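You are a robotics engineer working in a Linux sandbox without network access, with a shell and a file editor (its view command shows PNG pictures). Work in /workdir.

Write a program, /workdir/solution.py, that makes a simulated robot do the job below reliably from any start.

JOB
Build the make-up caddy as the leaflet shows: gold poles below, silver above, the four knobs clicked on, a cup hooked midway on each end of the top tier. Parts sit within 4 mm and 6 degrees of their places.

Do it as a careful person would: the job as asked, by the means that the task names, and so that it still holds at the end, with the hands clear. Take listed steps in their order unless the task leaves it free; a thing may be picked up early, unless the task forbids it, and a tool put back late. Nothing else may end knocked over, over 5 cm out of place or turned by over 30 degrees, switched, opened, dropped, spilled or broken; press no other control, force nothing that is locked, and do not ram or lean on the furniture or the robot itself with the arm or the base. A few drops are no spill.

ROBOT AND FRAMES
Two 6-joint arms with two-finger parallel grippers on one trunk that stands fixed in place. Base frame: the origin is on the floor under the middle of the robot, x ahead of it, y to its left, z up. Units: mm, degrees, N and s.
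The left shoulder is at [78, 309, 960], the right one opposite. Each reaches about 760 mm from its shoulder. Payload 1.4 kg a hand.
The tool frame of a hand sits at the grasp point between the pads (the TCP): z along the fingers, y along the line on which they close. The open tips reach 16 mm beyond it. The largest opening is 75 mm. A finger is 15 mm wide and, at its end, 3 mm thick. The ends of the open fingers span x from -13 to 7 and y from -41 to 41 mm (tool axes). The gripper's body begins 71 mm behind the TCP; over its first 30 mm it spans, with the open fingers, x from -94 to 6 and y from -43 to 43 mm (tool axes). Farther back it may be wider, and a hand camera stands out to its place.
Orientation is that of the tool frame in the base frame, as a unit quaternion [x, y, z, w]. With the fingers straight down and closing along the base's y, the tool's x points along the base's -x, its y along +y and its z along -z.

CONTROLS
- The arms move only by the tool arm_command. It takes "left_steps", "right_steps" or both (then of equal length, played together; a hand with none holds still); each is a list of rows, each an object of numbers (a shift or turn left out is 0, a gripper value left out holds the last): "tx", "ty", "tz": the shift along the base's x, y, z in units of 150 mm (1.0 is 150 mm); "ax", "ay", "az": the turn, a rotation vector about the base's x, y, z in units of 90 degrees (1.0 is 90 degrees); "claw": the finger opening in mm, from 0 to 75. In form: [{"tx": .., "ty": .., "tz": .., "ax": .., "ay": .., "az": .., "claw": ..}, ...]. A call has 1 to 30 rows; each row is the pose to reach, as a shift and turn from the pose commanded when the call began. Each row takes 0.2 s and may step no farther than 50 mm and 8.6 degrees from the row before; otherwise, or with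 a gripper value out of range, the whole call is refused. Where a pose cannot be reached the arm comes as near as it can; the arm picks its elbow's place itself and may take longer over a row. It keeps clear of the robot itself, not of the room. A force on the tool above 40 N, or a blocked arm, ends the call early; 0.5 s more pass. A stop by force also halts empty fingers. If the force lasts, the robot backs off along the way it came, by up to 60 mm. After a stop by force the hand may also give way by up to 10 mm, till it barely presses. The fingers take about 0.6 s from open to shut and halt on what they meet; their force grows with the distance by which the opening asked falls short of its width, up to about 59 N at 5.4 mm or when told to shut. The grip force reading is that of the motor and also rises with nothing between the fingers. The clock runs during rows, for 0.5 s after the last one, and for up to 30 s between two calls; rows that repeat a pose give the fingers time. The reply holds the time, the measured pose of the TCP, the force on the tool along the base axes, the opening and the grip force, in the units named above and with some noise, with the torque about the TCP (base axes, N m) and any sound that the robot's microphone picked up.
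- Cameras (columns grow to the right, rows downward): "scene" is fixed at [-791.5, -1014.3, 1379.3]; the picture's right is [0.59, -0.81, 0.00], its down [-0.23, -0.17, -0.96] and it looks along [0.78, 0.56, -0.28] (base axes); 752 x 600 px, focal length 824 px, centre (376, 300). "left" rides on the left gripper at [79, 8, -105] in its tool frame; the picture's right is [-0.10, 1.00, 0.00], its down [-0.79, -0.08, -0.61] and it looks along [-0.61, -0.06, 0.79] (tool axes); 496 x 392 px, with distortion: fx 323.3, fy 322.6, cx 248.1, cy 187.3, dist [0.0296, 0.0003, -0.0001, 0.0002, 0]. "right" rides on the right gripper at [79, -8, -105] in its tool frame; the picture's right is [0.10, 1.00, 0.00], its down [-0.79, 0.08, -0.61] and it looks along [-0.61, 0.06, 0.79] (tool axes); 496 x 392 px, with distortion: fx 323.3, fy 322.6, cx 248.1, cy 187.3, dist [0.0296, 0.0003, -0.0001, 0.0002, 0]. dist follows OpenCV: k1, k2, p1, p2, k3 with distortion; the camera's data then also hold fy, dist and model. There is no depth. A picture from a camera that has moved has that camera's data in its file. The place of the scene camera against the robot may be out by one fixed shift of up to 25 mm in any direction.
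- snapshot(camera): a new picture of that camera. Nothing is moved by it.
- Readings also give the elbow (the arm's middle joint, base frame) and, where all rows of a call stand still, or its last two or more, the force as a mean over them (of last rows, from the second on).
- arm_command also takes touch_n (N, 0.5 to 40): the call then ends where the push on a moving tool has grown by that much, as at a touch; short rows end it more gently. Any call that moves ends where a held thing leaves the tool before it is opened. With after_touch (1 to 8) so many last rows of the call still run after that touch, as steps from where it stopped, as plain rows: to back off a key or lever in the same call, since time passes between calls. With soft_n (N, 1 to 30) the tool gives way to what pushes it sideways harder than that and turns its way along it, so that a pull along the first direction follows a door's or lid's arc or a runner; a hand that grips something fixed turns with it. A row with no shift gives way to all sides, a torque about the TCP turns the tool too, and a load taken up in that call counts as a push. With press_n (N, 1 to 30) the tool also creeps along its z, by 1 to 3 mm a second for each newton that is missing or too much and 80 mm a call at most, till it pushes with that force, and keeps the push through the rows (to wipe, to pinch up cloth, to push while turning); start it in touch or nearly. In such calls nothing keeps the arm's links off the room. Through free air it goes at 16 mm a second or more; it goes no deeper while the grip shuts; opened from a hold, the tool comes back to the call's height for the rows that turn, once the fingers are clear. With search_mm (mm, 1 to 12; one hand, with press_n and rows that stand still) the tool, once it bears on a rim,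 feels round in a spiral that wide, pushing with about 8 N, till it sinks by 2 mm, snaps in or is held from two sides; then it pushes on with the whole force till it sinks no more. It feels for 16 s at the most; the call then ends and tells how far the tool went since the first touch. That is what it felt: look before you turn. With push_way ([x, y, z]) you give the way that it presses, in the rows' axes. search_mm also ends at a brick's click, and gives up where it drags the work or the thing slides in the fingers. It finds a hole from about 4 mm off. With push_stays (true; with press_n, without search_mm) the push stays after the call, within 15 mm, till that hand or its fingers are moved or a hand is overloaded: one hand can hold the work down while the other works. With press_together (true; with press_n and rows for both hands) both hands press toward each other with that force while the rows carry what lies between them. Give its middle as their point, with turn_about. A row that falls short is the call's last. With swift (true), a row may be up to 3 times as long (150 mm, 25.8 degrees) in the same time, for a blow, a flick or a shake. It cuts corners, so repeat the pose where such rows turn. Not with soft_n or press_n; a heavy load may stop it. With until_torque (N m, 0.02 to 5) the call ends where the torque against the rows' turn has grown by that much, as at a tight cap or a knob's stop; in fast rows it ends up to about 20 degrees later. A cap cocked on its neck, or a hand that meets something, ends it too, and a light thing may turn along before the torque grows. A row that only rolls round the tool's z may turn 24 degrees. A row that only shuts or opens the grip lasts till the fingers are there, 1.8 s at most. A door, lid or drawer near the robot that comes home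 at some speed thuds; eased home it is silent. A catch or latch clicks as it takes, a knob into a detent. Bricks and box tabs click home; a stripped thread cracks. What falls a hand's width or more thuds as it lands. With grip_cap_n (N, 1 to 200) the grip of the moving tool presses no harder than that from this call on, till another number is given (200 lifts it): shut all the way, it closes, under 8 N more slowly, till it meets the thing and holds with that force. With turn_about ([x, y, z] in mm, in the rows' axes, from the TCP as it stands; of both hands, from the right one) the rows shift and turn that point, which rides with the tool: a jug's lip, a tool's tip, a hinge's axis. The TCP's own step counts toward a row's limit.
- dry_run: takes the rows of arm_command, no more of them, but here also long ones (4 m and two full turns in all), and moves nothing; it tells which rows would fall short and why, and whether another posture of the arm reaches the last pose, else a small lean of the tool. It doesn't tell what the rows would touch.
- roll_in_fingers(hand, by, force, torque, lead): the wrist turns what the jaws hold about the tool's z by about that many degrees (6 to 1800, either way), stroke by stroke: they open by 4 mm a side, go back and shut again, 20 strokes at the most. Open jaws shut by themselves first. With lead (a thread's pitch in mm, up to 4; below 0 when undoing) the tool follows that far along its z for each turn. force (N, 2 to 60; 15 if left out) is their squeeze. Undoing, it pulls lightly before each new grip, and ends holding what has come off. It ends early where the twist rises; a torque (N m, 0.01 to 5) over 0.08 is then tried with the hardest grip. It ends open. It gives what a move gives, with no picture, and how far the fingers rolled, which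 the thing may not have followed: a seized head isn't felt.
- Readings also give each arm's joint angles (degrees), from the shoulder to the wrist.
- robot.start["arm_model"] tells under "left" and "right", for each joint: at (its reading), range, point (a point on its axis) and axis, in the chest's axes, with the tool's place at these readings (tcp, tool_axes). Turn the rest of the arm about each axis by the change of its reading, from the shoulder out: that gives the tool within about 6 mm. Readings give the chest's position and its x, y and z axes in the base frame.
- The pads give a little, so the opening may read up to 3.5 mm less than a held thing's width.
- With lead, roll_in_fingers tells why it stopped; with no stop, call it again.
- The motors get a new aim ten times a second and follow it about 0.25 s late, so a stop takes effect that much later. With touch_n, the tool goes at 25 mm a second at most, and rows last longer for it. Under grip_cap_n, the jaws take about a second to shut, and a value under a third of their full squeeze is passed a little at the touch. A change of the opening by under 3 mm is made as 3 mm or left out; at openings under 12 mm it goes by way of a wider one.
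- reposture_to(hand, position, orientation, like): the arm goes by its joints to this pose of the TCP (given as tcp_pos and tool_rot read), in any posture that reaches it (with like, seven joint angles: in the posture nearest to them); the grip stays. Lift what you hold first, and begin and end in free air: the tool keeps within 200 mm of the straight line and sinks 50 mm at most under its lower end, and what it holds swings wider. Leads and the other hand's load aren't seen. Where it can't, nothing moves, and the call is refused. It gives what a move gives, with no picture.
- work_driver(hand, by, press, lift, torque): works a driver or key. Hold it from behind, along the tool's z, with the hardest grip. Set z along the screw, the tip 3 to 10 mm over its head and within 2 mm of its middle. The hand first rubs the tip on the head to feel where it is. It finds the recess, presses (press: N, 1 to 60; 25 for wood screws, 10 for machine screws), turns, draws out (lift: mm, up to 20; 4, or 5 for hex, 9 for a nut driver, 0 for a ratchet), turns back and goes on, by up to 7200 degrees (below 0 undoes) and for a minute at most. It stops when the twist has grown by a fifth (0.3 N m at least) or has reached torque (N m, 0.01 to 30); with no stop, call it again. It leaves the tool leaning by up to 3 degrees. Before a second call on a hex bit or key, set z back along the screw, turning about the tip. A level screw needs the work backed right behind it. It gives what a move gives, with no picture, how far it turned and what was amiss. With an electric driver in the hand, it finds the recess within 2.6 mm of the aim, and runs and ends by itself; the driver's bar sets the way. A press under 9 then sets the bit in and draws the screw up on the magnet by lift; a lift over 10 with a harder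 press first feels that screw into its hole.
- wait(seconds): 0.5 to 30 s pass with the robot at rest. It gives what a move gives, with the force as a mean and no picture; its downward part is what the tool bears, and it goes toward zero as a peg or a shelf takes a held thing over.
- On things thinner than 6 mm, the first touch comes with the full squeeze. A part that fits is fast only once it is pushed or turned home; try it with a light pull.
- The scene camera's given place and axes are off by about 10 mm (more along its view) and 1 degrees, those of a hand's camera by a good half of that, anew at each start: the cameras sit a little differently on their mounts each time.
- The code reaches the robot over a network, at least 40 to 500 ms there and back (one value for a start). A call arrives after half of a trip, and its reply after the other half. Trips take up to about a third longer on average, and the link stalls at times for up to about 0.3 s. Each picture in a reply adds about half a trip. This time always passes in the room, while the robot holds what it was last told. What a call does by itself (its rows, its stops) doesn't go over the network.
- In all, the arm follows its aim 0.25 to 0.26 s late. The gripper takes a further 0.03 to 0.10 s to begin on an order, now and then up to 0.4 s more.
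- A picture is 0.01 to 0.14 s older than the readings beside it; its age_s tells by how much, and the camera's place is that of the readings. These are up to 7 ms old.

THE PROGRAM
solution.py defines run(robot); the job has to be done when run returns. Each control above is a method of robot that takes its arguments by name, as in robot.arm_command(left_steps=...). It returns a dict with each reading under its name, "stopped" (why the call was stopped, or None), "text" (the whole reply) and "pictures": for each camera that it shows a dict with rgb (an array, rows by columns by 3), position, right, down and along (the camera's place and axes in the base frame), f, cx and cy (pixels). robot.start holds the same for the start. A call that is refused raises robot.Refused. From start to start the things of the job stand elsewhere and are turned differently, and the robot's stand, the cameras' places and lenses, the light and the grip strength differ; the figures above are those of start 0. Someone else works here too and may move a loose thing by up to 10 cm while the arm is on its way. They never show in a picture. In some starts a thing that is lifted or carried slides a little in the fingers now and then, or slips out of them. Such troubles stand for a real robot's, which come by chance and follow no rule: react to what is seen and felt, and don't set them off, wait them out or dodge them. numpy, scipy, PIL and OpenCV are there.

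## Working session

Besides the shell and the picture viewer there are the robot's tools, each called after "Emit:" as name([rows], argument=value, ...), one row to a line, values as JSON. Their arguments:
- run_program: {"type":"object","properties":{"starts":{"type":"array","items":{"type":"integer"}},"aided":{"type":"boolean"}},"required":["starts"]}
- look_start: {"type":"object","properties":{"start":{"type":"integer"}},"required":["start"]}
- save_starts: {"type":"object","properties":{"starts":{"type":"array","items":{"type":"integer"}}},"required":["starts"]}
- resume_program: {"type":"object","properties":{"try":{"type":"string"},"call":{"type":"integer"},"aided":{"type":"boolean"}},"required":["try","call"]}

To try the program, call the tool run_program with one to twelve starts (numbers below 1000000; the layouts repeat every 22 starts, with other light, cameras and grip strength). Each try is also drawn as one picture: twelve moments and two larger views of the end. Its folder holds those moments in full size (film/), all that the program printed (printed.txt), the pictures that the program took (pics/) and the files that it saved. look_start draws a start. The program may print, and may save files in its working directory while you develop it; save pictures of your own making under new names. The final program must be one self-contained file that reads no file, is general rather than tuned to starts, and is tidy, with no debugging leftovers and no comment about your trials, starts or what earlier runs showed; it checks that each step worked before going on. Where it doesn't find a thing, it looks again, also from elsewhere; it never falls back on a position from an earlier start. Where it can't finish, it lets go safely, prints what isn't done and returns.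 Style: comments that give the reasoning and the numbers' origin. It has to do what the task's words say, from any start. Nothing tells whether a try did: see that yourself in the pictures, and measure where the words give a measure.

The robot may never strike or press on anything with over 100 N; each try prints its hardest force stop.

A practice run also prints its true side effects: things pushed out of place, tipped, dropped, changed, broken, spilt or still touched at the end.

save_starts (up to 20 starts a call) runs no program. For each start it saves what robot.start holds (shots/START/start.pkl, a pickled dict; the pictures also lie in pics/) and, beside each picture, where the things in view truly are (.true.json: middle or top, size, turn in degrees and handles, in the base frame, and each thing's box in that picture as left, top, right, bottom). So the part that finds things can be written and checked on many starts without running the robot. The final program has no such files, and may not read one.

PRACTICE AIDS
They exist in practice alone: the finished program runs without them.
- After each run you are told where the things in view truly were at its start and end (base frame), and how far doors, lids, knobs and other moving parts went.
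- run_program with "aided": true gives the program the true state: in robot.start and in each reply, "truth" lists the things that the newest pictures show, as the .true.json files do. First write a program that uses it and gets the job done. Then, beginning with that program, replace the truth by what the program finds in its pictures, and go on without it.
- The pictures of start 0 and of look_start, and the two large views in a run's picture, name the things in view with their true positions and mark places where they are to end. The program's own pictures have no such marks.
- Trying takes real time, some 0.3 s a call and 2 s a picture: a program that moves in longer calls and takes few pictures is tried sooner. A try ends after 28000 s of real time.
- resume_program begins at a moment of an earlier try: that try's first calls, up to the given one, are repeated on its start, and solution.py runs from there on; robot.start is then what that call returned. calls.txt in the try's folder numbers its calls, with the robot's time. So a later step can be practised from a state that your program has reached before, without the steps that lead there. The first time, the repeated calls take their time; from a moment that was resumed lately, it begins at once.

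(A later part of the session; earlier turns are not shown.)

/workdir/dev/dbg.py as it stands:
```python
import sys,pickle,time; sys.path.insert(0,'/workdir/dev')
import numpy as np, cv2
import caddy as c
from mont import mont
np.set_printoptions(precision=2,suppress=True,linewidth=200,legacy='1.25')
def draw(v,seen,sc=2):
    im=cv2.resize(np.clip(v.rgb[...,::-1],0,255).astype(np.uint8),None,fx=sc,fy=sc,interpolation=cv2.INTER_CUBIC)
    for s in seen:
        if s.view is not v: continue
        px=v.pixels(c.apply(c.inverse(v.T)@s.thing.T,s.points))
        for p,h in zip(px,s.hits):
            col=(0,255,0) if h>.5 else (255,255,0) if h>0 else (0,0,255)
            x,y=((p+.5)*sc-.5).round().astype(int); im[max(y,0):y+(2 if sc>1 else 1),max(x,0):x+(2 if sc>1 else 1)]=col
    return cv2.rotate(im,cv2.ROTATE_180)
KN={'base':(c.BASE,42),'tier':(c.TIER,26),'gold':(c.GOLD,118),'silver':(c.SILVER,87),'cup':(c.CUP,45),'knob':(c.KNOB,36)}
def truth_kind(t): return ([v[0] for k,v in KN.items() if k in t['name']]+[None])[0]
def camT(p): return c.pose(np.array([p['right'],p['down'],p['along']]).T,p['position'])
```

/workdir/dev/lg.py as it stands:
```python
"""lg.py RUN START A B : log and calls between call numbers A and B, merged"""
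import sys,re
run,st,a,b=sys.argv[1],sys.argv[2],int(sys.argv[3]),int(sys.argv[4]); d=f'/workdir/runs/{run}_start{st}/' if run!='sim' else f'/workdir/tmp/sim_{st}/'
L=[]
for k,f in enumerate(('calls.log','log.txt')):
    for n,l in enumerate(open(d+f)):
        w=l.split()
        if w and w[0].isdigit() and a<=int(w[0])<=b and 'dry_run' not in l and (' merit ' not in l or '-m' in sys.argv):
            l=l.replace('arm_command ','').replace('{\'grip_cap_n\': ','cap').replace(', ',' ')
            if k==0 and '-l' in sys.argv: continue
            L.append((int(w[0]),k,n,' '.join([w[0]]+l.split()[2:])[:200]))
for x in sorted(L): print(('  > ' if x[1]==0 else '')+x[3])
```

```bash
cd /workdir; grep -h -o ".\{0,200\}would meet.\{0,200\}" runs/019_start36/* 2>/dev/null | grep -v "in reply\|dry_run" | cut -c1-500 | head; echo; grep -l "held back" runs/01[5-9]_start*/log.txt; grep -h "held back" runs/01[5-9]_start*/log.txt | head -30; sed -n 1,200p dev/runner.py
```

```text
runs/016_start29/log.txt
runs/018_start31/log.txt
runs/019_start36/log.txt
runs/019_start46/log.txt
739 958 TROUBLE upper tier the left arm was held back from the robot itself
751 1028 TROUBLE upper tier the left arm was held back from the robot itself
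688 814 TROUBLE knob 1 the left arm was held back from the robot itself
1049 1196 TROUBLE knob 1 the left arm was held back from the robot itself
1005 1459 TROUBLE cup 1 the left arm was held back from the robot itself
"""dev runner: logs, overlays, checkpoints"""
import os; os.environ['OMP_NUM_THREADS']='1'; os.environ['OPENBLAS_NUM_THREADS']='1'
import resource,sys,pickle,time,traceback,shutil,importlib.util
import numpy as np, cv2
cv2.setNumThreads(1)
sys.path.insert(0,'/workdir/dev')
import caddy as c
from dbg import draw,mont,truth_kind
def fmt(w):
    if isinstance(w,(float,np.floating)): return '%.2f'%w
    if isinstance(w,np.ndarray): return '['+' '.join('%.1f'%x for x in w.ravel())+']'
    if isinstance(w,(list,tuple)): return '('+' '.join(fmt(x) for x in w)+')'
    return str(w)
class Proxy:
    def __init__(s,robot,calls=0):
        s.r=robot; s.start=robot.start; s.Refused=robot.Refused; s.calls=calls; s.t=robot.start.get('time_s',0); s.truth=None; s.stops=0; s.cl=open('calls.log','w',buffering=1); s.last=robot.start
    def __getattr__(s,name):
        def f(**k):
            r=getattr(s.r,name)(**k); s.calls+=1; s.t=r.get('time_s',s.t); s.truth=r.get('truth',s.truth)
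            if name!='snapshot':
                s.last=r; h='left' if 'left_steps' in k or k.get('hand')=='left' else 'right'; rows=k.get(h+'_steps',[{}])
                print(s.calls,s.t,name,h,len(rows),fmt(np.array([rows[-1].get(a,0)*(150 if a[0]=='t' else 90) for a in('tx','ty','tz','ax','ay','az')])),rows[-1].get('claw',''),{a:b for a,b in k.items() if 'steps' not in a} or '',r.get(h+'_tcp_pos'),'F',r.get(h+'_ft_force'),'w',r.get(h+'_gripper_width'),r.get(h+'_grasp_force'),r.get('stopped') or '',[l for l in r['text'].split('\n') if 'sound' in l.lower() or 'heard' in l.lower()] or '',file=s.cl)
                s.stops+=bool(r.get('stopped'))
                if r.get('stopped') or any('sound' in a for a in r): print(r['text'][:1500],file=open('stops.log','a'))
            return r
        return f
KINDS={k.name:k for k in vars(c).values() if isinstance(k,c.Kind)}
class P(pickle.Pickler):
    def persistent_id(s,o):
        if isinstance(o,c.Kind): return o.name
        if isinstance(o,Proxy): return 'robot'
    def reducer_override(s,o):
        return (c.View,o.args) if isinstance(o,c.View) and hasattr(o,'args') and o.args[2] is o.chain and not getattr(s,'plain',0) else NotImplemented
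class U(pickle.Unpickler):
    def persistent_load(s,n): return s.robot if n=='robot' else KINDS[n]
def load(path,robot=None):
    u=U(open(path,'rb')); u.robot=robot; return u.load()
def setup(robot,resume=None):
    calls=int(resume.split('_')[-1][:-4]) if resume else 0
    R=Proxy(robot,calls); log=open('log.txt','w',buffering=1); os.makedirs('ov',exist_ok=True); os.makedirs('ck',exist_ok=True)
    c.note=lambda *w: print('%d %.0f'%(R.calls,R.t),*map(fmt,w),file=log)
    shutil.copy('/workdir/dev/caddy.py','caddy_used.py')
    fit=c.fit
    def fit2(belief,views,things,wanted,*a,**k):
        seen=fit(belief,views,things,wanted,*a,**k)
        if belief is b.belief and 0<len(views)<=3:
            cv2.imwrite('ov/%04d.jpg'%R.calls,mont([draw(v,seen,2) for v in views],len(views)),[1,88])
        return seen
    c.fit=fit2
    b=load(resume,R) if resume else c.Builder(R)
    return b,R
def checkpoint(b,R,name):
    P(open('ck/%s_%d.pkl'%(name.replace(' ',''),R.calls),'wb')).dump(b)
def tshort(t): return '%s %s y%d t%d'%(t['name'].split()[-1] if 'pole' not in t['name'] else t['name'].split()[1],fmt(np.array(t['centre'])).replace('.0',''),t.get('yaw',0),t.get('tilt',0))
def whole(robot,resume=None,until=None,max_t=2400,max_cpu=700,max_fail=12,max_stops=2,dump=True):
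    """the whole job with logs and checkpoints"""
    b,R=setup(robot,resume); rec=open('rec.pkl','wb'); B=c.Builder; attempt,settle,survey=B.attempt,B.settle,B.survey
    os.makedirs('lk',exist_ok=True); init=c.View.__init__
    def init2(v,picture,balance,chain,blocks): init(v,picture,balance,chain,blocks); v.args=picture,balance,chain,blocks
    c.View.__init__=init2
    def settle2(s,views,things):
        if dump: seen,s.seen=s.seen,[]; P(open('lk/%04d.pkl'%R.calls,'wb')).dump((s,views,things)); s.seen=seen
        m=settle(s,views,things)
        pickle.dump(dict(call=R.calls,t=R.t,truth=R.truth,known=[(x.kind.name,x.T,x.parent in s.arms) for x in s.known],merits=[(x.kind.name,v) for x,v in m.items()],arms=[(a.T,a.reading,a.offsets) for a in s.arms]),rec); rec.flush()
        return m
    def attempt2(s,name,action):
        n=sum(s.failures.values()); attempt(s,name,action)
        R.snapshot(camera='scene')
        if R.truth: print(R.calls,name,'|',' | '.join(tshort(t) for t in R.truth),file=open('truth.log','a'))
        c.note('done',name,'cpu',time.process_time(),'rss',resource.getrusage(0).ru_maxrss//1024); checkpoint(s,R,name)
        if until==name and n==sum(s.failures.values()): raise KeyboardInterrupt
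    B.attempt,B.settle=attempt2,settle2
    t0=R.t; note=c.note
    def note2(*w):
        note(*w)
        if R.t-t0>max_t or time.process_time()>max_cpu or sum(b.failures.values())>max_fail or R.stops>=max_stops: note('LIMIT'); print('limit'); c.note=note; raise KeyboardInterrupt
    c.note=note2
    c.print=lambda *w:None
    try:
        b.build(); b.finish()
    except KeyboardInterrupt: pass
    except Exception: c.note(traceback.format_exc()); print(traceback.format_exc()[-300:])
    print('filled',len(b.filled),dict(b.failures),'t %.0f'%R.t)
```

```bash
cd /workdir; cat dev/src/70_planning.py
```

```text
# ------------------------------------------------------------------------------------- planning

RANDOM = np.random.default_rng(1)
FAR = 25.0                                                  # clearances beyond this are all alike
SWING = np.array([10, 10, 8, 4.5, 3.5, 2])                  # mm that a degree of each joint moves the hand
DECK_EDGE, DECK_TOP = 175.0, 857.0                          # the deck that the arms stand on
DECK = shift(DECK_EDGE - 100, 0, DECK_TOP - 32), (100, 425, 32)         # boxes: their middle and half sizes
TRUNK = shift(0, 0, 1300), (60, 60, 500)
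# The leaflet's easel stands behind the mat's right half; this is a box around it in the mat's frame.
LEAFLET = shift(397, -327, 120) @ turn(Z, -77), (220, 106, 145)


def ball_centres(arm, q, width, load=None):
    """Centres and radii of an arm's balls at read joint angles; `load` adds points in the tool frame."""
    balls = arm_balls(arm.side, round(width))
    if load is not None:
        balls = np.r_[balls, np.c_[np.full(len(load), 6), load, np.zeros(len(load))]]
    frames = arm.frames(q)
    centres = np.empty(q.shape[:-1] + (len(balls), 3))
    for link in set(balls[:, 0]):
        centres[..., balls[:, 0] == link, :] = apply(frames[int(link)], balls[balls[:, 0] == link, 1:4])
    return centres, balls[:, 4] + 3 * (balls[:, 4] > 14)    # the big balls are the rougher fit


def arm_cloud(arm, q, width, load=None):
    """Points round an arm. The robot holds the other one back up to 23 mm before the balls meet; 13 mm
    of that are added here, and every plan keeps at least 13 more."""
    centres, radii = ball_centres(arm, q, width, load)
    big = radii > 7
    return np.r_[centres[~big], (centres[big, None] + (radii[big, None, None] + 13) * BALL).reshape(-1, 3)]


def box_distance(points, T, half_sizes):
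    beyond = abs(apply(inverse(T), points)) - half_sizes
    return norm(np.maximum(beyond, 0)) + np.minimum(beyond.max(-1), 0)


class Space:
    """What must not be touched: points on the things, the mat, the table and a few boxes."""

    def __init__(self, mat, clouds, floor=MAT_TOP - MAT_THICKNESS):
        self.mat, self.clouds, self.floor = mat, clouds, floor
        self.tree = cKDTree(np.concatenate([np.zeros((1, 3)), *clouds]), balanced_tree=False, compact_nodes=False)

    def plus(self, *clouds):
        return Space(self.mat, [*self.clouds, *clouds], self.floor)

    def tree_distance(self, centres, radii):
        """From each ball to the nearest of the points."""
        radii, gaps = np.broadcast_to(radii, centres.shape[:-1]), np.zeros(centres.shape[:-1])
        for group in (radii < 14, radii >= 14):
            gaps[group] = self.tree.query(centres[group], distance_upper_bound=FAR + radii[group].max(initial=0))[0]
        return np.minimum(gaps - radii, FAR)

    def distance(self, centres, radii):
        """From each ball to the nearest thing."""
        boxes = DECK, TRUNK, (self.mat @ LEAFLET[0], LEAFLET[1])
        to_boxes = np.min([box_distance(centres, *b) for b in boxes], 0) - radii
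        return np.minimum(self.tree_distance(centres, radii), to_boxes)

    def height(self, centres, radii=0.0, wider=0):
        """From each ball to the table or the mat, which may be taken to be wider than it is."""
        above_mat = box_distance(centres, self.mat @ shift(z=-50), (MAT_X + wider, MAT_Y + wider, 50))
        return np.minimum(above_mat, centres[..., Z] - self.floor) - radii

    def gaps(self, arm, q, width, load=None):
        """An arm's clearance, and how far it stays above parts that may lie where they are not known to be."""
        centres, radii = ball_centres(arm, q, width, load)
        return np.stack([np.minimum(self.distance(centres, radii), self.height(centres, radii)).min(-1),
                         (centres[..., Z] - radii).min(-1) - MAT_TOP - BASE_RIM + 5], -1)

    def clearance(self, arm, q, width, load=None):
        return self.gaps(arm, q, width, load)[..., 0]


def straight(a, b, spacing):
    return a + np.linspace(0, 1, int(norm((b - a) * SWING) / spacing) + 2)[:, None] * (b - a)


def find_path(arm, space, goal, load=None, room=15.0):
    """The joint angles at the corners of a short free way to the goal, or None. It is a random
    roadmap whose legs are checked only when the shortest way uses them."""
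    ends = np.array([arm.q, goal])
    at_ends = space.gaps(arm, ends, arm.width, load)

    def free(q):
        # Near an end that is itself tight, the way only has to widen as it leaves.
        needed = (at_ends - 1 + 0.1 * norm((q[:, None] - ends) * SWING)[..., None]).min(1)
        return (space.gaps(arm, q, arm.width, load) >= np.minimum(needed, room)).all(-1)

    if free(straight(*ends, 12)).all():
        return ends
    for count in (150, 600):
        up, back = grid((40, 90, 150), (0, 60, 140))
        tools = forward(arm.side, ends)[:, None]
        away = unit((tools[..., :3, 3] - shoulder(arm.side)) * [1, 1, 0]) * back[:, None]
        raised = backward(arm.side, shift(-away[..., X], -away[..., Y], up) @ tools).reshape(-1, 6)
        scatter = RANDOM.normal(size=(count, 6)) * [25, 25, 25, 25, 15, 20] * RANDOM.uniform(0.2, 1.3, (count, 1))
        nodes = np.r_[raised, ends[0] + RANDOM.uniform(0, 1, (count, 1)) * (ends[1] - ends[0]) + scatter]
        nodes = nodes[joint_margin(nodes) > 3]
        nodes = np.r_[ends, nodes[free(nodes)]]
        lengths, checked = norm((nodes[:, None] - nodes) * SWING) + 40, set()
        while len(checked) < count:
            previous = dijkstra(lengths, indices=1, return_predecessors=True)[1]
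            if previous[0] < 0:
                break
            way = [0]
            while way[-1] != 1:
                way.append(previous[way[-1]])
            for leg in set(itertools.pairwise(way)) - checked:
                checked.add(leg)
                if not free(straight(*nodes[list(leg)], 12)).all():
                    lengths[leg] = lengths[leg[::-1]] = 0           # no leg
                    break
            else:
                return nodes[way]
    return None


def viewpoints(arm, space, targets, distances, tilts, wanted=150, count=3000):
    """Random free postures whose camera faces one of the targets. While too few turn up, the ranges
    of distance and tilt widen. Gives joints and cameras."""
    def between(low, high):
        return RANDOM.uniform(low, high, count)

    mount, joints = arm.mount.T, np.zeros((0, 6))
    for wider in range(0, 32, 4):
        tools = pointing(between(-150, 150), between(tilts[0] - wider, tilts[1] + wider))
        cameras = tools @ mount @ turn(Z, between(-20, 20))
        cameras[:, :3, 3] = targets[RANDOM.integers(len(targets), size=count)]
        # The target shows just beyond the fingertips, where the picture is free all across.
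        ray = unit(np.c_[between(-0.1, 0.1), between(-0.25, -0.1), np.ones(count)])
        ray *= between(distances[0], distances[1] + 4 * wider)[:, None]
        q = arm.joints_for(cameras @ shift(*-ray.T) @ inverse(mount))
        q = q[joint_margin(q) > 6][:600]
        joints = np.r_[joints, q[space.clearance(arm, q, 75) > 20]]
        if len(joints) >= wanted:
            break
    return joints, arm.frames(joints)[-1] @ mount


def line_of_sight(space, cameras, targets, short_of):
    """For each camera and target, whether the way between is free until so many mm before the target."""
    toward = cameras[:, None, :3, 3] - targets
    points = targets[:, None] + unit(toward)[:, :, None] * np.arange(short_of, 260, 8.0)[:, None]
    beyond = np.arange(short_of, 260, 8.0) > norm(toward)[..., None]
    return ((space.tree.query(points, distance_upper_bound=6)[0] > 5) | beyond).all(-1)


# --------------------------------------------------------------------------------------- grasps

# T is the tool in the part's frame; `swing` is how the closing jaws turn the part before that holds.
Grasp = collections.namedtuple("Grasp", "T width opening cost swing", defaults=[np.eye(4)])
Move = collections.namedtuple("Move", "cost thing arm grasp start goal")
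SLACK = 2.5         # mm or degrees of the planned margins that may be used up once a part is in the hand
HOVER = {BASE: 45, TIER: 45, GOLD: 70, SILVER: 60, KNOB: 45, CUP: 50}       # the fingers are then clear above it


def finger_drop(tilt):
    """How far the fingertips' lowest corner lies under the TCP."""
    return 16 * math.cos(math.radians(tilt)) + 7 * abs(math.sin(math.radians(tilt)))


def pole_grasps(kind, makeshift):
    """Just under the shoulder, and best at a tilt of 40 degrees: that passes the pin and reaches far."""
    top = GOLD_SHOULDER if kind is GOLD else SILVER_SHOULDER
    holds = (14, 3, 5, 0), (28, 3, 10, 0.3), (28, 0, 12.5, 0.8)        # the last is for a pole that lies
    for (below, across, depth, cost), tilt in itertools.product(holds, range(-140, 141, 10)):
        yield Grasp(shift(z=top - below) @ pointing(0, tilt) @ shift(across, 0, -depth), 2 * POLE_RADIUS, 34,
                    cost + abs(abs(tilt) - 40) / 100)
    if makeshift:       # askew across a pole that lies
        for along, way, askew, tilt in zip(*grid((-25, 0, 20), (0, 180), range(-54, 55, 18), (0, 20, 35, 44, 50))):
            spot = inverse(resting_poses(kind)[1]) @ shift(along, 0, POLE_RADIUS)
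            yield Grasp(spot @ pointing(way, tilt) @ shift(-2, 0, -12.5), 2 * POLE_RADIUS, round(32 + 0.8 * abs(askew)),
                        2 + abs(askew) / 18, spot @ turn(Z, askew) @ inverse(spot))


def knob_grasps(kind, makeshift):
    """By the ball and near the fingertips, since the ball lies only 10 mm above the table."""
    for tilt, (depth, opening, cost) in itertools.product(range(-150, 151, 6), ((10, 35, 0), (12.5, 29, 1))):
        yield Grasp(shift(z=BALL_HEIGHT) @ pointing(0, tilt) @ shift(1, 0, -depth), 2 * BALL_RADIUS, opening, cost)
    if makeshift:       # askew by the ball, or from the ball to the stem's end
        lying = resting_poses(kind)[0]
        ball, end = apply(lying, [[0, 0, BALL_HEIGHT], [0, 0, 0]])
        for heading, tilt, roll in zip(*grid(range(0, 360, 15), (-30, 0, 20, 35, 44, 50, 53, 56), (0, -18, 18))):
            tool = pointing(heading, tilt) @ turn(Z, roll) @ shift(1, 0, -12.5)
            reach = abs((end - ball) @ tool[:3, Y])
            middle, width, opening = (ball, 21, 33) if reach < 19 else (ball + 0.35 * (end - ball), 12 + reach, 48)
            if roll == 0 or tilt > 45:
                yield Grasp(inverse(lying) @ shift(*middle) @ tool, round(width), opening, 2 + abs(roll) / 18)


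def tray_grasps(kind, _):
    """By a wall, as deep as the floor allows, and best near the centre of mass."""
    for heading, tilt in itertools.product((0, 90, 180, 270), (-30, -15, 0, 15, 30, 40, 50, 58)):
        out, alongs = (TRAY_Y, (0, -15, 15, -35, 35, -55)) if heading % 180 == 0 else (TRAY_X, (0, -15, 15))
        z = (BASE_RIM if kind is BASE else TIER_RIM) - 18 + finger_drop(tilt)
        for side, along in itertools.product((1, -1), alongs):
            yield Grasp(turn(Z, heading) @ shift(along, side * (out - WALL / 2), z) @ pointing(0, tilt), WALL, 22,
                        abs(along) / 50 + out / 200)


def cup_grasps(_, makeshift):
    """Across the cup, or by one of the three walls that have no hook."""
    walls = shift(1.4 - CUP_X) @ turn(Z, 90), shift(-3, CUP_Y - 1.4), shift(-3, 1.4 - CUP_Y)
    for way, tilt in itertools.product((0, 180), range(-120, 121, 10)):
        z, tool = CUP_RIM - 17 + finger_drop(tilt), turn(Z, way) @ pointing(0, tilt)
        yield Grasp(shift(-3, 0, 26) @ tool @ shift(z=-4), 2 * CUP_Y, 64, 0.3)
        if abs(tilt) <= 60:
            yield from (Grasp(wall @ shift(z=z) @ tool, WALL, 20, cost) for wall, cost in zip(walls, (0.2, 0.6, 0.6)))
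    if makeshift:       # by the top of a wall and askew, which reaches farthest
        walls = walls[0], shift(y=CUP_Y - 1.4), shift(y=1.4 - CUP_Y)
        for wall, way, askew, tilt in itertools.product(walls, (0, 180), range(-24, 25, 12), (0, 30, 45, 50, 55, 60)):
            spot = wall @ turn(Z, way)
            yield Grasp(spot @ shift(-4, 0, CUP_RIM - 11 + finger_drop(tilt)) @ pointing(0, tilt), WALL, 24,
                        2 + abs(askew) / 12, spot @ turn(Z, askew) @ inverse(spot))


@functools.cache
def grasps_of(kind, makeshift=False):
    """The ways to hold a part in which the open hand clears it. For round parts, `likenesses` supplies
    the turn about their axis. Makeshift grasps only serve to get a part out of a tight or far place."""
    def fits(grasp):
        balls = arm_balls(0, grasp.opening)
        balls = balls[balls[:, 0] == 6]
        gaps = skin.query(apply(grasp.swing @ grasp.T, balls[:, 1:4]))[0] - balls[:, 4]
        return (gaps > np.where(balls[:, 4] > 14, 11, 3)).all()

    skin = cKDTree(kind.skin)
    source = {GOLD: pole_grasps, SILVER: pole_grasps, KNOB: knob_grasps, CUP: cup_grasps}.get(kind, tray_grasps)
    return list(filter(fits, source(kind, makeshift)))


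def likenesses(kind, T, leans=(0, -12, 12, -24, 24)):
    """The poses that look the same as T. A lying round part keeps only those with y about level."""
    if kind is CUP:
        return T[None]
    if kind in (BASE, TIER):
        return T @ turn(Z, [0, 180])
    if T[Z, Z] > 0.85:
        return T @ turn(Z, np.arange(0, 360, 15))
    return T @ turn(Z, math.degrees(math.atan2(T[Z, Y], T[Z, X])) + np.add(*grid((0, 180), leans)))


def grasp_costs(arm, space, kind, grasps, poses, wanted=True, slack=0):
    """For each pose and grasp, how awkward it is to come straight down to it; infinite if impossible."""
    tools = poses[:, None] @ np.array([g.T for g in grasps])
    q = arm.joints_for(shift(z=np.array([0, 0.4, 1]) * HOVER[kind])[:, None, None] @ tools)
    margin = joint_margin(q).min(0) + slack
    # Fingers that point back to their own side put the wrist where the other hand has to watch from.
    costs = 4 * np.exp(-abs(margin) / 6) + 2.5 * np.maximum(arm.side * tools[..., Y, Z], 0)
    # Nearly level fingers press badly, since the wrist is the softest joint.
    tilt = np.degrees(np.arccos(np.clip(-tools[..., Z, Z], -1, 1)))
    costs += np.maximum(tilt - 60, 0) / 8
    costs[(margin < 3) | (tilt > 72 + 4 * slack) | ~np.array(wanted)] = np.inf
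    for opening, level in itertools.product({g.opening for g in grasps}, q):
        chosen = np.isfinite(costs) & [g.opening == opening for g in grasps]
        if chosen.any():
            balls = ball_centres(arm, level[chosen], opening)
            gap, height = space.distance(*balls).min(-1) + slack, space.height(*balls).min(-1) + slack + 1
            tight = 2 * np.exp(-abs(gap) / 4) + np.exp(-abs(height) / 1.5)
            tight += 1.5 * (space.height(*balls, wider=3).min(-1) + slack + 1 < 0)     # a finger may land on the edge
            costs[chosen] += np.where((gap > 1) & (height > 0), tight, np.inf)
    for width in {round(g.width) for g in grasps}:      # shut fingers that bear on a rim keep a part from going home
        chosen = np.isfinite(costs) & [round(g.width) == width for g in grasps]
        if chosen.any():
            gap = space.distance(*ball_centres(arm, q[0][chosen], width)).min(-1)
            costs[chosen] += np.where(gap > 0.3, np.exp(-abs(gap)), np.inf)
    return costs


def best_of(arm, space, kind, grasps, T, slack=0):
    """For each grasp, its least cost among T's likenesses, and that likeness."""
    poses = likenesses(kind, T)
    costs = grasp_costs(arm, space, kind, grasps, poses, slack=slack)
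    return costs.min(0), poses[costs.argmin(0)]


def present_grasp(thing):
    return Grasp(inverse(thing.guess.T), thing.parent.width, thing.parent.opening, 0)


def ways_to_hold(arms, thing, space, whim=0, makeshift=False):
    """For each arm that can: the grasps, their costs, the likenesses they take, and the slack allowed
    later on. A part in the hand has just its grasp. `whim` adds chance to the costs."""
    if thing.parent in arms:
        return [(thing.parent, [present_grasp(thing)], np.zeros(1), [thing.T], SLACK)]
    grasps, ways = grasps_of(thing.kind, makeshift), []
    for arm in arms:
        costs, starts = best_of(arm, space, thing.kind, [g._replace(T=g.swing @ g.T) for g in grasps], thing.T)
        ways.append((arm, grasps, costs + [g.cost for g in grasps] + RANDOM.uniform(0, whim, len(grasps)), starts, 0))
    return ways


def direct_move(ways, thing, goal, space):
    """The best way to bring a thing to the goal without changing the grasp."""
    moves = []
    for arm, grasps, picks, starts, slack in ways:
        puts, goals = best_of(arm, space, thing.kind, grasps, goal, slack)
        # A hand that reaches across the middle leaves the other one no room to watch.
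        puts += np.maximum(-arm.side * (goals @ np.array([g.T for g in grasps]))[:, Y, 3], 0) / 100
        k = (picks + puts).argmin()
        moves.append(Move(picks[k] + puts[k], thing, arm, grasps[k], starts[k], goals[k]))
    return min(moves, key=lambda move: move.cost)


def detour(arms, ways, thing, goal, spots, space, later_space):
    """The best move to one of the resting spots, from which a second move reaches the goal."""
    kind = thing.kind
    poses = np.array([likenesses(kind, spot, [0]) for spot in spots])

    def at_spots(arm, room, grasps, other_end, slack=0):
        wanted = other_end <= min(np.sort(other_end)[:25].max(), 1e3)
        costs = grasp_costs(arm, room, kind, grasps, poses.reshape(-1, 4, 4), wanted, slack)
        return (costs + other_end).reshape(len(spots), -1)

    # Where no second move is in sight, a spot nearer to the goal is still a gain.
    seconds, moves = 30 + norm(spots[:, :3, 3] - goal[:3, 3]) / 20, []
    for arm in arms:
        puts = best_of(arm, later_space, kind, grasps_of(kind), goal)[0] + [g.cost for g in grasps_of(kind)]
        seconds = np.minimum(seconds, at_spots(arm, later_space, grasps_of(kind), puts).min(1))
    for arm, grasps, picks, starts, slack in ways:
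        costs = at_spots(arm, space, grasps, picks, slack) + seconds[:, None]
        spot, likeness, k = np.unravel_index(costs.argmin(), (*poses.shape[:2], len(grasps)))
        moves.append(Move(costs.min(), thing, arm, grasps[k], starts[k], poses[spot, likeness]))
    return min(moves, key=lambda move: move.cost)


def last_resort(thing, spots, space):
    """For a part that sits askew in the fingers: the move that brings it lowest over one of the spots,
    however it is then turned."""
    arm, kind, grasp = thing.parent, thing.kind, present_grasp(thing)
    spots = np.repeat(spots[:, :3, 3], 8, axis=0)
    tools = pointing(RANDOM.uniform(-90, 90, len(spots)), RANDOM.uniform(-30, 60, len(spots)))
    points = np.r_[apply(thing.guess.T, kind.shape.points), box((-13, 7), (-20, 20), (0, 16))]      # and the fingertips
    x, y, z = apply(tools @ thing.guess.T, kind.shape.middle).T
    lift = 1 - apply(tools, points)[..., Z].min(1)
    goals = shift(spots[:, X] - x, spots[:, Y] - y, space.mat[Z, 3] + lift) @ tools @ thing.guess.T
    costs = 60 + z + lift + grasp_costs(arm, space, kind, [grasp], goals, slack=SLACK)[:, 0]
    return Move(costs.min(), thing, arm, grasp, thing.T, goals[costs.argmin()])
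```

```bash
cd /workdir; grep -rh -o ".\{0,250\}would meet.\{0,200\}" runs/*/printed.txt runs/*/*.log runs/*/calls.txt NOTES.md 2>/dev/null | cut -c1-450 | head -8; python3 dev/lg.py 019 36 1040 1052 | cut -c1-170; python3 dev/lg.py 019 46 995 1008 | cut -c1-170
```

```text
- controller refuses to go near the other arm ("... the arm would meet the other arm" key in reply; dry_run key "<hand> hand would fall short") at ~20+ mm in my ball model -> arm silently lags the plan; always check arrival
1041 look ((knob 0.62) (tier 0.75))
1041 watched 16.00 180.54
1041 gap 3 [-0.2 -0.2 12.9 -0.1 0.0 -0.0] [0.1 -0.3 0.2 0.0 -0.1 0.0]
  > 1042 left 2 [0.2 0.2 -5.1 0.1 -0.0 -0.4] [470.7 -127.7 992.5] F [0.8 -1.6 0.8] w 19.4 51.1
1042 push [-0.1 -0.5 -5.1 0.3 -0.3 -0.1] 992.00 [0.8 -1.6 0.8] -0.06
  > 1043 left 2 [0.1 0.6 -5.0 -0.3 0.2 0.1] [471.5 -125.7 989.2] F [1.5 -2.8 0.6] w 19.4 51.1
1043 push [0.7 1.5 -3.3 0.0 -0.1 0.1] 988.79 [1.5 -2.8 0.6] 1.64
  > 1044 left 2 [-0.7 -1.5 -4.9 -0.0 0.1 -0.1] [470.9 -127.4 987.3] F [0.2 -0.7 0.3] w 19.4 51.2
1044 push [0.1 -0.1 -1.9 -0.0 -0.1 -0.1] 986.87 [0.2 -0.7 0.3] 4.68
  > 1045 left 2 [-0.1 0.2 -5.0 0.0 0.1 0.1] [472.1 -128.4 984.6] F [0.8 -0.9 3.0] w 19.4 50.8
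1045 push [1.3 -1.0 -2.7 -0.6 -0.7 0.2] 984.22 [0.8 -0.9 3.0] 6.94
  > 1046 left 2 [-1.3 1.1 -4.8 0.6 0.8 -0.2] [472.9 -128.0 983.9] F [-0.7 0.1 3.8] w 19.4 51.4
1046 push [2.1 -0.6 -0.9 -0.6 -0.9 0.3] 983.52 [-0.7 0.1 3.8] 11.03
  > 1047 left 7 [-8.6 3.0 -15.6 2.8 3.8 -1.8] [470.8 -127.3 981.7] F [-0.7 2.5 6.5] w 19.4 50.9
1047 push [0.1 0.1 -2.4 0.4 0.3 -0.3] 981.29 [-0.7 2.5 6.5] 24.38
  > 1048 left 4 [-4.0 1.2 -9.4 0.9 1.4 -0.6] [471.5 -128.0 979.9] F [-1.4 1.7 10.3] w 19.4 51.0
1048 push [0.8 -0.6 -1.7 0.1 -0.1 -0.2] 979.53 [-1.4 1.7 10.3] 32.03
  > 1049 left 4 [-4.7 1.9 -9.4 1.3 1.8 -0.7] [470.2 -128.7 979.2] F [-1.0 0.0 12.5] w 19.4 51.0
1049 TROUBLE knob 1 the left arm was held back from the robot itself
1050 done knob 1 cpu 233.67 rss 368
  > 1051 left 5 [0.4 0.9 50.5 -0.0 0.0 0.0] [456.0 -122.3 998.2] F [-0.2 1.7 -1.5] w 19.4 50.4
  > 1052 left 3 [14.6 -5.6 31.4 -4.2 -6.3 3.0] [469.7 -127.0 1027.0] F [1.9 -2.9 0.7] w 19.4 51.4
1052 == knob 1
1052 detour 2.22 left [551.1 167.5 761.3]
995 look ((cup 0.92))
995 pick cup [0.8 0.3 0.0 -0.1 0.0 0.7]
  > 996 left 3 [-4.7 0.7 -12.0 0.4 0.4 -0.2] [211.4 248.7 809.2] F [0.1 1.2 1.1] w 64.3 0.1
  > 997 left 2 [4.2 -1.4 -9.0 -0.6 -0.6 0.7] [215.0 248.1 799.0] F [0.6 -1.0 -0.5] w 64.3 0.0
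  > 998 left 1 [0.6 -0.8 -3.9 -0.1 -0.5 -0.1] [215.3 247.7 795.3] F [0.9 0.8 -0.5] w 64.3 0.0
999 look ((cup 0.81))
999 pick cup [0.7 0.2 0.0 -0.1 0.0 0.5]
  > 1000 left 3 [-0.3 -1.5 -12.0 -0.2 0.1 -0.3] [215.5 244.6 783.6] F [-0.5 -0.5 0.8] w 64.3 0.0
  > 1001 left 2 [-0.1 1.9 -6.0 -0.0 0.1 -0.0] [215.0 246.4 778.4] F [0.2 0.1 -0.3] w 64.3 0.0
  > 1002 left 1 [0.4 0.1 -5.3 0.1 0.0 -0.2] [216.0 246.2 773.4] F [-0.5 0.2 0.6] w 64.3 0.0
1002 at [-0.6 0.2 -0.3 0.0 -0.2 -0.1] [-0.5 0.2 0.6]
  > 1003 left 3 [0.0 0.0 0.0 0.0 0.0 0.0] 0.0 cap20} [216.8 246.0 773.1] F [-0.1 -0.4 -0.2] w 43.5 16.0
1003 width 43.50 44.40
  > 1004 left 5 [0.5 0.2 50.2 -0.0 0.0 0.0] [220.9 246.2 821.0] F [-2.1 -0.4 -1.3] w 43.5 16.2
  > 1005 left 1 [-3.6 -0.1 2.3 0.4 1.2 0.0] [221.1 246.7 821.1] F [0.8 -0.6 -1.7] w 43.5 15.6
1005 TROUBLE cup 1 the left arm was held back from the robot itself
1006 done cup 1 cpu 253.18 rss 360
1006 == cup 1
1006 direct (1.70) left
1006 watch 0.06 229 [-174.9 -98.1 131.3] False
  > 1008 right 9 [33.4 258.4 -23.5 -7.8 1.4 -41.0] [367.8 67.5 1038.0] F [-1.3 -1.1 -2.6] w 75.0 0.0
```

```bash
cd /workdir; ls runs/019_start36/ov | sed -n 1,400p | tr '\n' ' ' | cut -c1-1500; grep -h "  watch " runs/019_start*/log.txt | awk '{print $4}' | sort -n | awk '{a[NR]=$1} END{print NR; for(i=1;i<=25;i++) printf "%s ", a[i]; print ""}'
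```

```text
0065.jpg 0069.jpg 0075.jpg 0078.jpg 0083.jpg 0089.jpg 0095.jpg 0099.jpg 0105.jpg 0108.jpg 0113.jpg 0119.jpg 0122.jpg 0126.jpg 0132.jpg 0135.jpg 0140.jpg 0146.jpg 0150.jpg 0154.jpg 0161.jpg 0164.jpg 0169.jpg 0174.jpg 0179.jpg 0185.jpg 0194.jpg 0198.jpg 0202.jpg 0208.jpg 0212.jpg 0222.jpg 0227.jpg 0233.jpg 0239.jpg 0243.jpg 0247.jpg 0253.jpg 0257.jpg 0267.jpg 0271.jpg 0277.jpg 0283.jpg 0286.jpg 0290.jpg 0296.jpg 0300.jpg 0315.jpg 0322.jpg 0328.jpg 0337.jpg 0343.jpg 0347.jpg 0353.jpg 0357.jpg 0370.jpg 0375.jpg 0379.jpg 0386.jpg 0389.jpg 0393.jpg 0397.jpg 0402.jpg 0416.jpg 0421.jpg 0426.jpg 0432.jpg 0435.jpg 0439.jpg 0444.jpg 0449.jpg 0459.jpg 0466.jpg 0471.jpg 0478.jpg 0482.jpg 0486.jpg 0492.jpg 0496.jpg 0507.jpg 0512.jpg 0517.jpg 0525.jpg 0529.jpg 0533.jpg 0539.jpg 0543.jpg 0554.jpg 0558.jpg 0563.jpg 0569.jpg 0572.jpg 0576.jpg 0582.jpg 0587.jpg 0602.jpg 0607.jpg 0611.jpg 0618.jpg 0622.jpg 0626.jpg 0631.jpg 0635.jpg 0646.jpg 0651.jpg 0655.jpg 0661.jpg 0664.jpg 0668.jpg 0674.jpg 0679.jpg 0694.jpg 0698.jpg 0703.jpg 0708.jpg 0716.jpg 0718.jpg 0723.jpg 0740.jpg 0743.jpg 0748.jpg 0766.jpg 0769.jpg 0774.jpg 0790.jpg 0795.jpg 0803.jpg 0806.jpg 0810.jpg 0820.jpg 0823.jpg 0827.jpg 0832.jpg 0837.jpg 0841.jpg 0849.jpg 0851.jpg 0856.jpg 0860.jpg 0870.jpg 0874.jpg 0878.jpg 0882.jpg 0886.jpg 0893.jpg 0897.jpg 0902.jpg 0906.jpg 0917.jpg 0921.jpg 0926.jpg 0931.jpg 0934.jpg 0950.jpg 0952.jpg 0957.jpg 0960.jpg 0976.jpg 0979.jpg 0984.jpg 1002.jpg 1005.jpg 1010.jpg 1027.jpg 1031.jpg 1036.jpg 1041.j
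187
-2.61 -2.50 -2.16 -2.10 -2.07 -2.06 -2.06 -1.25 -1.14 -0.66 -0.64 -0.64 -0.64 -0.64 -0.63 -0.62 -0.61 -0.61 -0.60 -0.59 -0.59 -0.58 -0.57 -0.55 -0.54 
```

```bash
cd /workdir; for d in runs/019_start*; do echo $d; grep -E "TROUBLE|done knob|detour" $d/log.txt | awk '/TROUBLE/{p=6} p>0{print; p--}' | cut -c1-110 | grep -v "^$" | head -24; done 2>/dev/null | grep -v "019_start36" | awk '{print}' | head -130
```

```text
runs/019_start27
864 1029 TROUBLE knob 4 the knob has shifted in the fingers
865 1029 done knob 4 cpu 236.56 rss 368
865 1029  detour 1.41 right [566.1 -149.5 762.2]
928 1103 done knob 4 cpu 249.78 rss 368
runs/019_start35
818 926 TROUBLE knob 3 the knob has shifted in the fingers
819 926 done knob 3 cpu 202.22 rss 373
856 972 done knob 3 cpu 211.82 rss 373
856 972  detour 2.66 right [533.9 -445.3 761.5]
936 1066 done knob 4 cpu 225.42 rss 373
936 1066  detour 40.83 left [550.3 169.6 753.9]
1048 1199 TROUBLE cup 2 the cup is not where it was
688 814 TROUBLE knob 1 the left arm was held back from the robot itself
689 814 done knob 1 cpu 175.66 rss 368
785 915 TROUBLE knob 1 the knob does not go home
786 915 done knob 1 cpu 189.71 rss 368
787 916  detour 3.10 left [566.1 186.3 761.3]
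910 1038 TROUBLE knob 1 the knob does not go home
911 1038 done knob 1 cpu 214.11 rss 368
1022 1165 TROUBLE knob 1 the knob does not go home
1023 1165 done knob 1 cpu 228.32 rss 368
1049 1196 TROUBLE knob 1 the left arm was held back from the robot itself
1050 1196 done knob 1 cpu 233.67 rss 368
1052 1199  detour 2.22 left [551.1 167.5 761.3]
1187 1362 TROUBLE knob 1 the knob does not go home
1188 1362 done knob 1 cpu 257.02 rss 368
1301 1495 TROUBLE knob 1 the knob does not go home
1302 1495 done knob 1 cpu 278.77 rss 368
1303 1496  detour 2.12 left [519.4 86.9 761.3]
1427 1634 TROUBLE knob 1 the knob does not go home
1428 1634 done knob 1 cpu 301.02 rss 368
1461 1671 done knob 2 cpu 305.25 rss 368
1503 1721 done knob 3 cpu 312.18 rss 368
1525 1751 TROUBLE knob 4 the knob has shifted in the fingers
1526 1751 done knob 4 cpu 317.47 rss 368
1577 1802 done knob 4 cpu 331.77 rss 368
runs/019_start40
runs/019_start46
771 1095 TROUBLE knob 3 the hand does not get down to the knob
772 1095 done knob 3 cpu 199.61 rss 360
857 1225 done knob 3 cpu 211.14 rss 360
857 1225  detour 2.82 right [370.0 192.4 760.8]
921 1340 TROUBLE knob 4 the knob has shifted in the fingers
922 1340 done knob 4 cpu 237.21 rss 360
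922 1340  detour 1.40 left [457.6 282.7 760.8]
991 1434 done knob 4 cpu 251.77 rss 360
1005 1459 TROUBLE cup 1 the left arm was held back from the robot itself
runs/019_start47
755 879 TROUBLE knob 2 the knob has shifted in the fingers
756 879 done knob 2 cpu 209.83 rss 374
778 896 TROUBLE knob 2 the knob has shifted in the fingers
779 896 done knob 2 cpu 214.77 rss 374
780 899  detour 1.61 left [452.6 228.5 761.9]
845 974 done knob 2 cpu 226.13 rss 374
900 1029 done knob 3 cpu 234.76 rss 374
900 1029  detour 3.00 left [558.4 174.7 761.9]
948 1097 TROUBLE knob 4 the hand does not get down to the knob
949 1097 done knob 4 cpu 244.91 rss 374
984 1150 TROUBLE knob 4 the hand does not get down to the knob
985 1150 done knob 4 cpu 258.74 rss 374
1088 1302 done knob 4 cpu 338.01 rss 374
1088 1302  detour 39.39 left [444.5 173.6 754.2]
1117 1337  detour 41.86 left [493.7 227.9 754.2]
1126 1347 TROUBLE cup 1 the hand does not get down to the cup
1151 1382  detour 40.13 left [488.7 186.5 754.2]
runs/019_start50
715 925 TROUBLE knob 2 the knob has shifted in the fingers
716 925 done knob 2 cpu 192.55 rss 364
741 958 TROUBLE knob 2 the knob has shifted in the fingers
742 958 done knob 2 cpu 201.14 rss 364
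743 962  detour 2.43 left [549.2 17.7 761.6]
804 1046 done knob 2 cpu 212.96 rss 364
848 1100 done knob 3 cpu 221.52 rss 364
848 1100  detour 1.96 right [521.8 -213.8 761.7]
runs/019_start51
747 880 TROUBLE knob 3 the knob has shifted in the fingers
748 880 done knob 3 cpu 195.89 rss 367
748 880  detour 1.45 right [537.5 -378.5 762.6]
815 961 done knob 3 cpu 211.71 rss 367
879 1060 done knob 4 cpu 239.40 rss 367
runs/019_start52
685 830 TROUBLE knob 2 the knob slipped out of the left hand
686 830 done knob 2 cpu 185.97 rss 372
771 942 done knob 2 cpu 210.48 rss 372
771 942  detour 41.90 left [534.4 188.4 762.1]
799 976  detour 41.62 left [529.7 175.5 762.2]
827 1009  detour 5.64 left [595.2 219.1 762.2]
runs/019_start70
872 1308 TROUBLE knob 3 the knob has shifted in the fingers
873 1308 done knob 3 cpu 239.11 rss 374
885 1333 TROUBLE knob 3 the knob has shifted in the fingers
886 1333 done knob 3 cpu 241.66 rss 374
888 1338  detour 1.46 left [496.6 193.7 763.2]
951 1432 done knob 3 cpu 254.71 rss 374
951 1432  detour 2.29 right [527.4 -269.7 763.1]
1033 1548 done knob 4 cpu 268.28 rss 374
```

```bash
cd /workdir; cat dev/t63.py | head -50; for x in "27 840 866" "35 795 830" "47 735 782" "50 695 745" "51 725 750" "70 850 890"; do set -- $x; echo "--- $1"; python3 dev/lg.py 019 $1 $2 $3 -l | grep -E "direct|held|hover|TROUBLE|detour|  at |^[0-9]+ at " | cut -c1-130; done
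```

```text
from runner import *
import glob,re
c.note=lambda *w:None
from scipy.spatial import cKDTree
rows=[]
for d in sorted(glob.glob('/workdir/runs/01[6-9]_start*')+glob.glob('/workdir/runs/02*')):
    step=None; last=None; first=True; F=0
    for l in open(d+'/log.txt'):
        w=l.split()
        if len(w)<3: continue
        if w[2]=='==': step=w[3]
        if step!='knob': continue
        if w[2]=='held': first=True
        if w[2]=='gap': last=int(w[0]); F=0
        if w[2]=='push': F=max(F,float(re.findall(r'\[(.*?)\]',l)[1].split()[2]))
        if w[2]=='eased':
            try: b,views,things=load(d+'/lk/%04d.pkl'%last)
            except Exception as e: print(d,last,e); continue
            k=things[0]; arm=k.parent; tier=things[1]
            goal=min((tier.T@p.T for p in c.PLACES.values() if p.kind is c.KNOB),key=lambda T:c.norm(T[:3,3]-k.T[:3,3]))
            goal=c.nearest_likeness(c.KNOB,goal,k.T); tool=goal@c.inverse(k.guess.T)
            # how far can the hand sink before a finger meets the tier
            pts=np.concatenate([c.apply(tool@c.shift(y=s*19.1/2),c.FINGERS[s].skin) for s in(1,-1)])
            tree=cKDTree(c.apply(tier.T,c.TIER.skin)); room=next((z for z in np.arange(-5,15,0.5) if tree.query(pts-[0,0,z],distance_upper_bound=3)[0].min()<1.3),15)
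            ball=c.apply(k.guess.T,np.array([0,0,c.BALL_HEIGHT]))
            balls=c.ball_centres(arm,arm.joints_for(tool),arm.opening); gap=b.space(without=k).distance(*balls).min()
            g2=[b.space(without=k).distance(*c.ball_centres(arm,arm.joints_for(c.shift(z=-dz)@tool),w)).min() for dz,w in((2.5,19),(2.5,arm.opening),(0,19))]
            e=re.findall(r'\[(.*?)\]',l)[0].split()[2]
            print(d[-11:],w[0],arm.name[0],'first' if first else 'again','snap' if 'snap' in l else '----','F %.0f'%F,'eased',e,'room %.1f'%room,'gap %.1f'%gap,'G %.1f %.1f %.1f'%tuple(g2),'tilt %.0f'%np.degrees(np.arccos(-tool[2,2])),'xup %.1f'%tool[2,0],'ball',fmt(ball),flush=True)
            first=False
--- 27
852 at [-1.2 -1.0 -0.8 -0.2 0.7 -0.3] [1.3 0.4 2.5]
856 held [1.2 0.1 0.5 -0.1 0.2 0.5] 19.00
864 TROUBLE knob 4 the knob has shifted in the fingers
865 direct (inf) right
865 detour 1.41 right [566.1 -149.5 762.2]
--- 35
806 at [0.1 0.5 -0.2 0.1 0.1 -0.3] [-2.8 0.0 2.9]
810 held [0.3 0.0 0.8 -0.0 0.5 -0.1] 19.00
818 TROUBLE knob 3 the knob has shifted in the fingers
819 direct (2.69) right
828 hover [-0.6 0.0 0.7 0.8 -0.2 0.6]
--- 47
745 at [-0.8 0.7 -0.6 -0.1 0.4 0.2] [-0.2 -0.7 0.6]
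748 held [0.7 -0.1 -0.7 0.1 0.2 -0.2] 19.10
755 TROUBLE knob 2 the knob has shifted in the fingers
756 direct (1.76) left
761 hover [-0.2 -0.1 0.1 0.2 -0.3 0.2]
778 TROUBLE knob 2 the knob has shifted in the fingers
780 detour 1.61 left [452.6 228.5 761.9]
--- 50
701 direct (5.66 2.21 2.65) left
711 at [-0.5 -0.1 -1.2 -0.1 -0.0 0.0] [-3.2 4.2 6.6]
715 held [2.3 -0.3 0.3 0.1 0.4 -0.1] 19.00
715 TROUBLE knob 2 the knob has shifted in the fingers
716 direct (2.75) left
725 hover [1.5 0.1 -0.5 0.0 0.0 0.1]
741 TROUBLE knob 2 the knob has shifted in the fingers
743 detour 2.43 left [549.2 17.7 761.6]
--- 51
733 at [-1.9 -0.0 -0.8 -0.1 0.5 0.1] [0.2 -0.5 3.6]
737 held [1.7 0.0 0.8 0.1 0.1 0.2] 19.20
747 TROUBLE knob 3 the knob has shifted in the fingers
748 direct (inf) right
748 detour 1.45 right [537.5 -378.5 762.6]
--- 70
860 hover [4.3 0.1 -2.7 -0.0 -0.8 0.4]
872 TROUBLE knob 3 the knob has shifted in the fingers
874 direct (4.29) left
885 TROUBLE knob 3 the knob has shifted in the fingers
888 detour 1.46 left [496.6 193.7 763.2]
```

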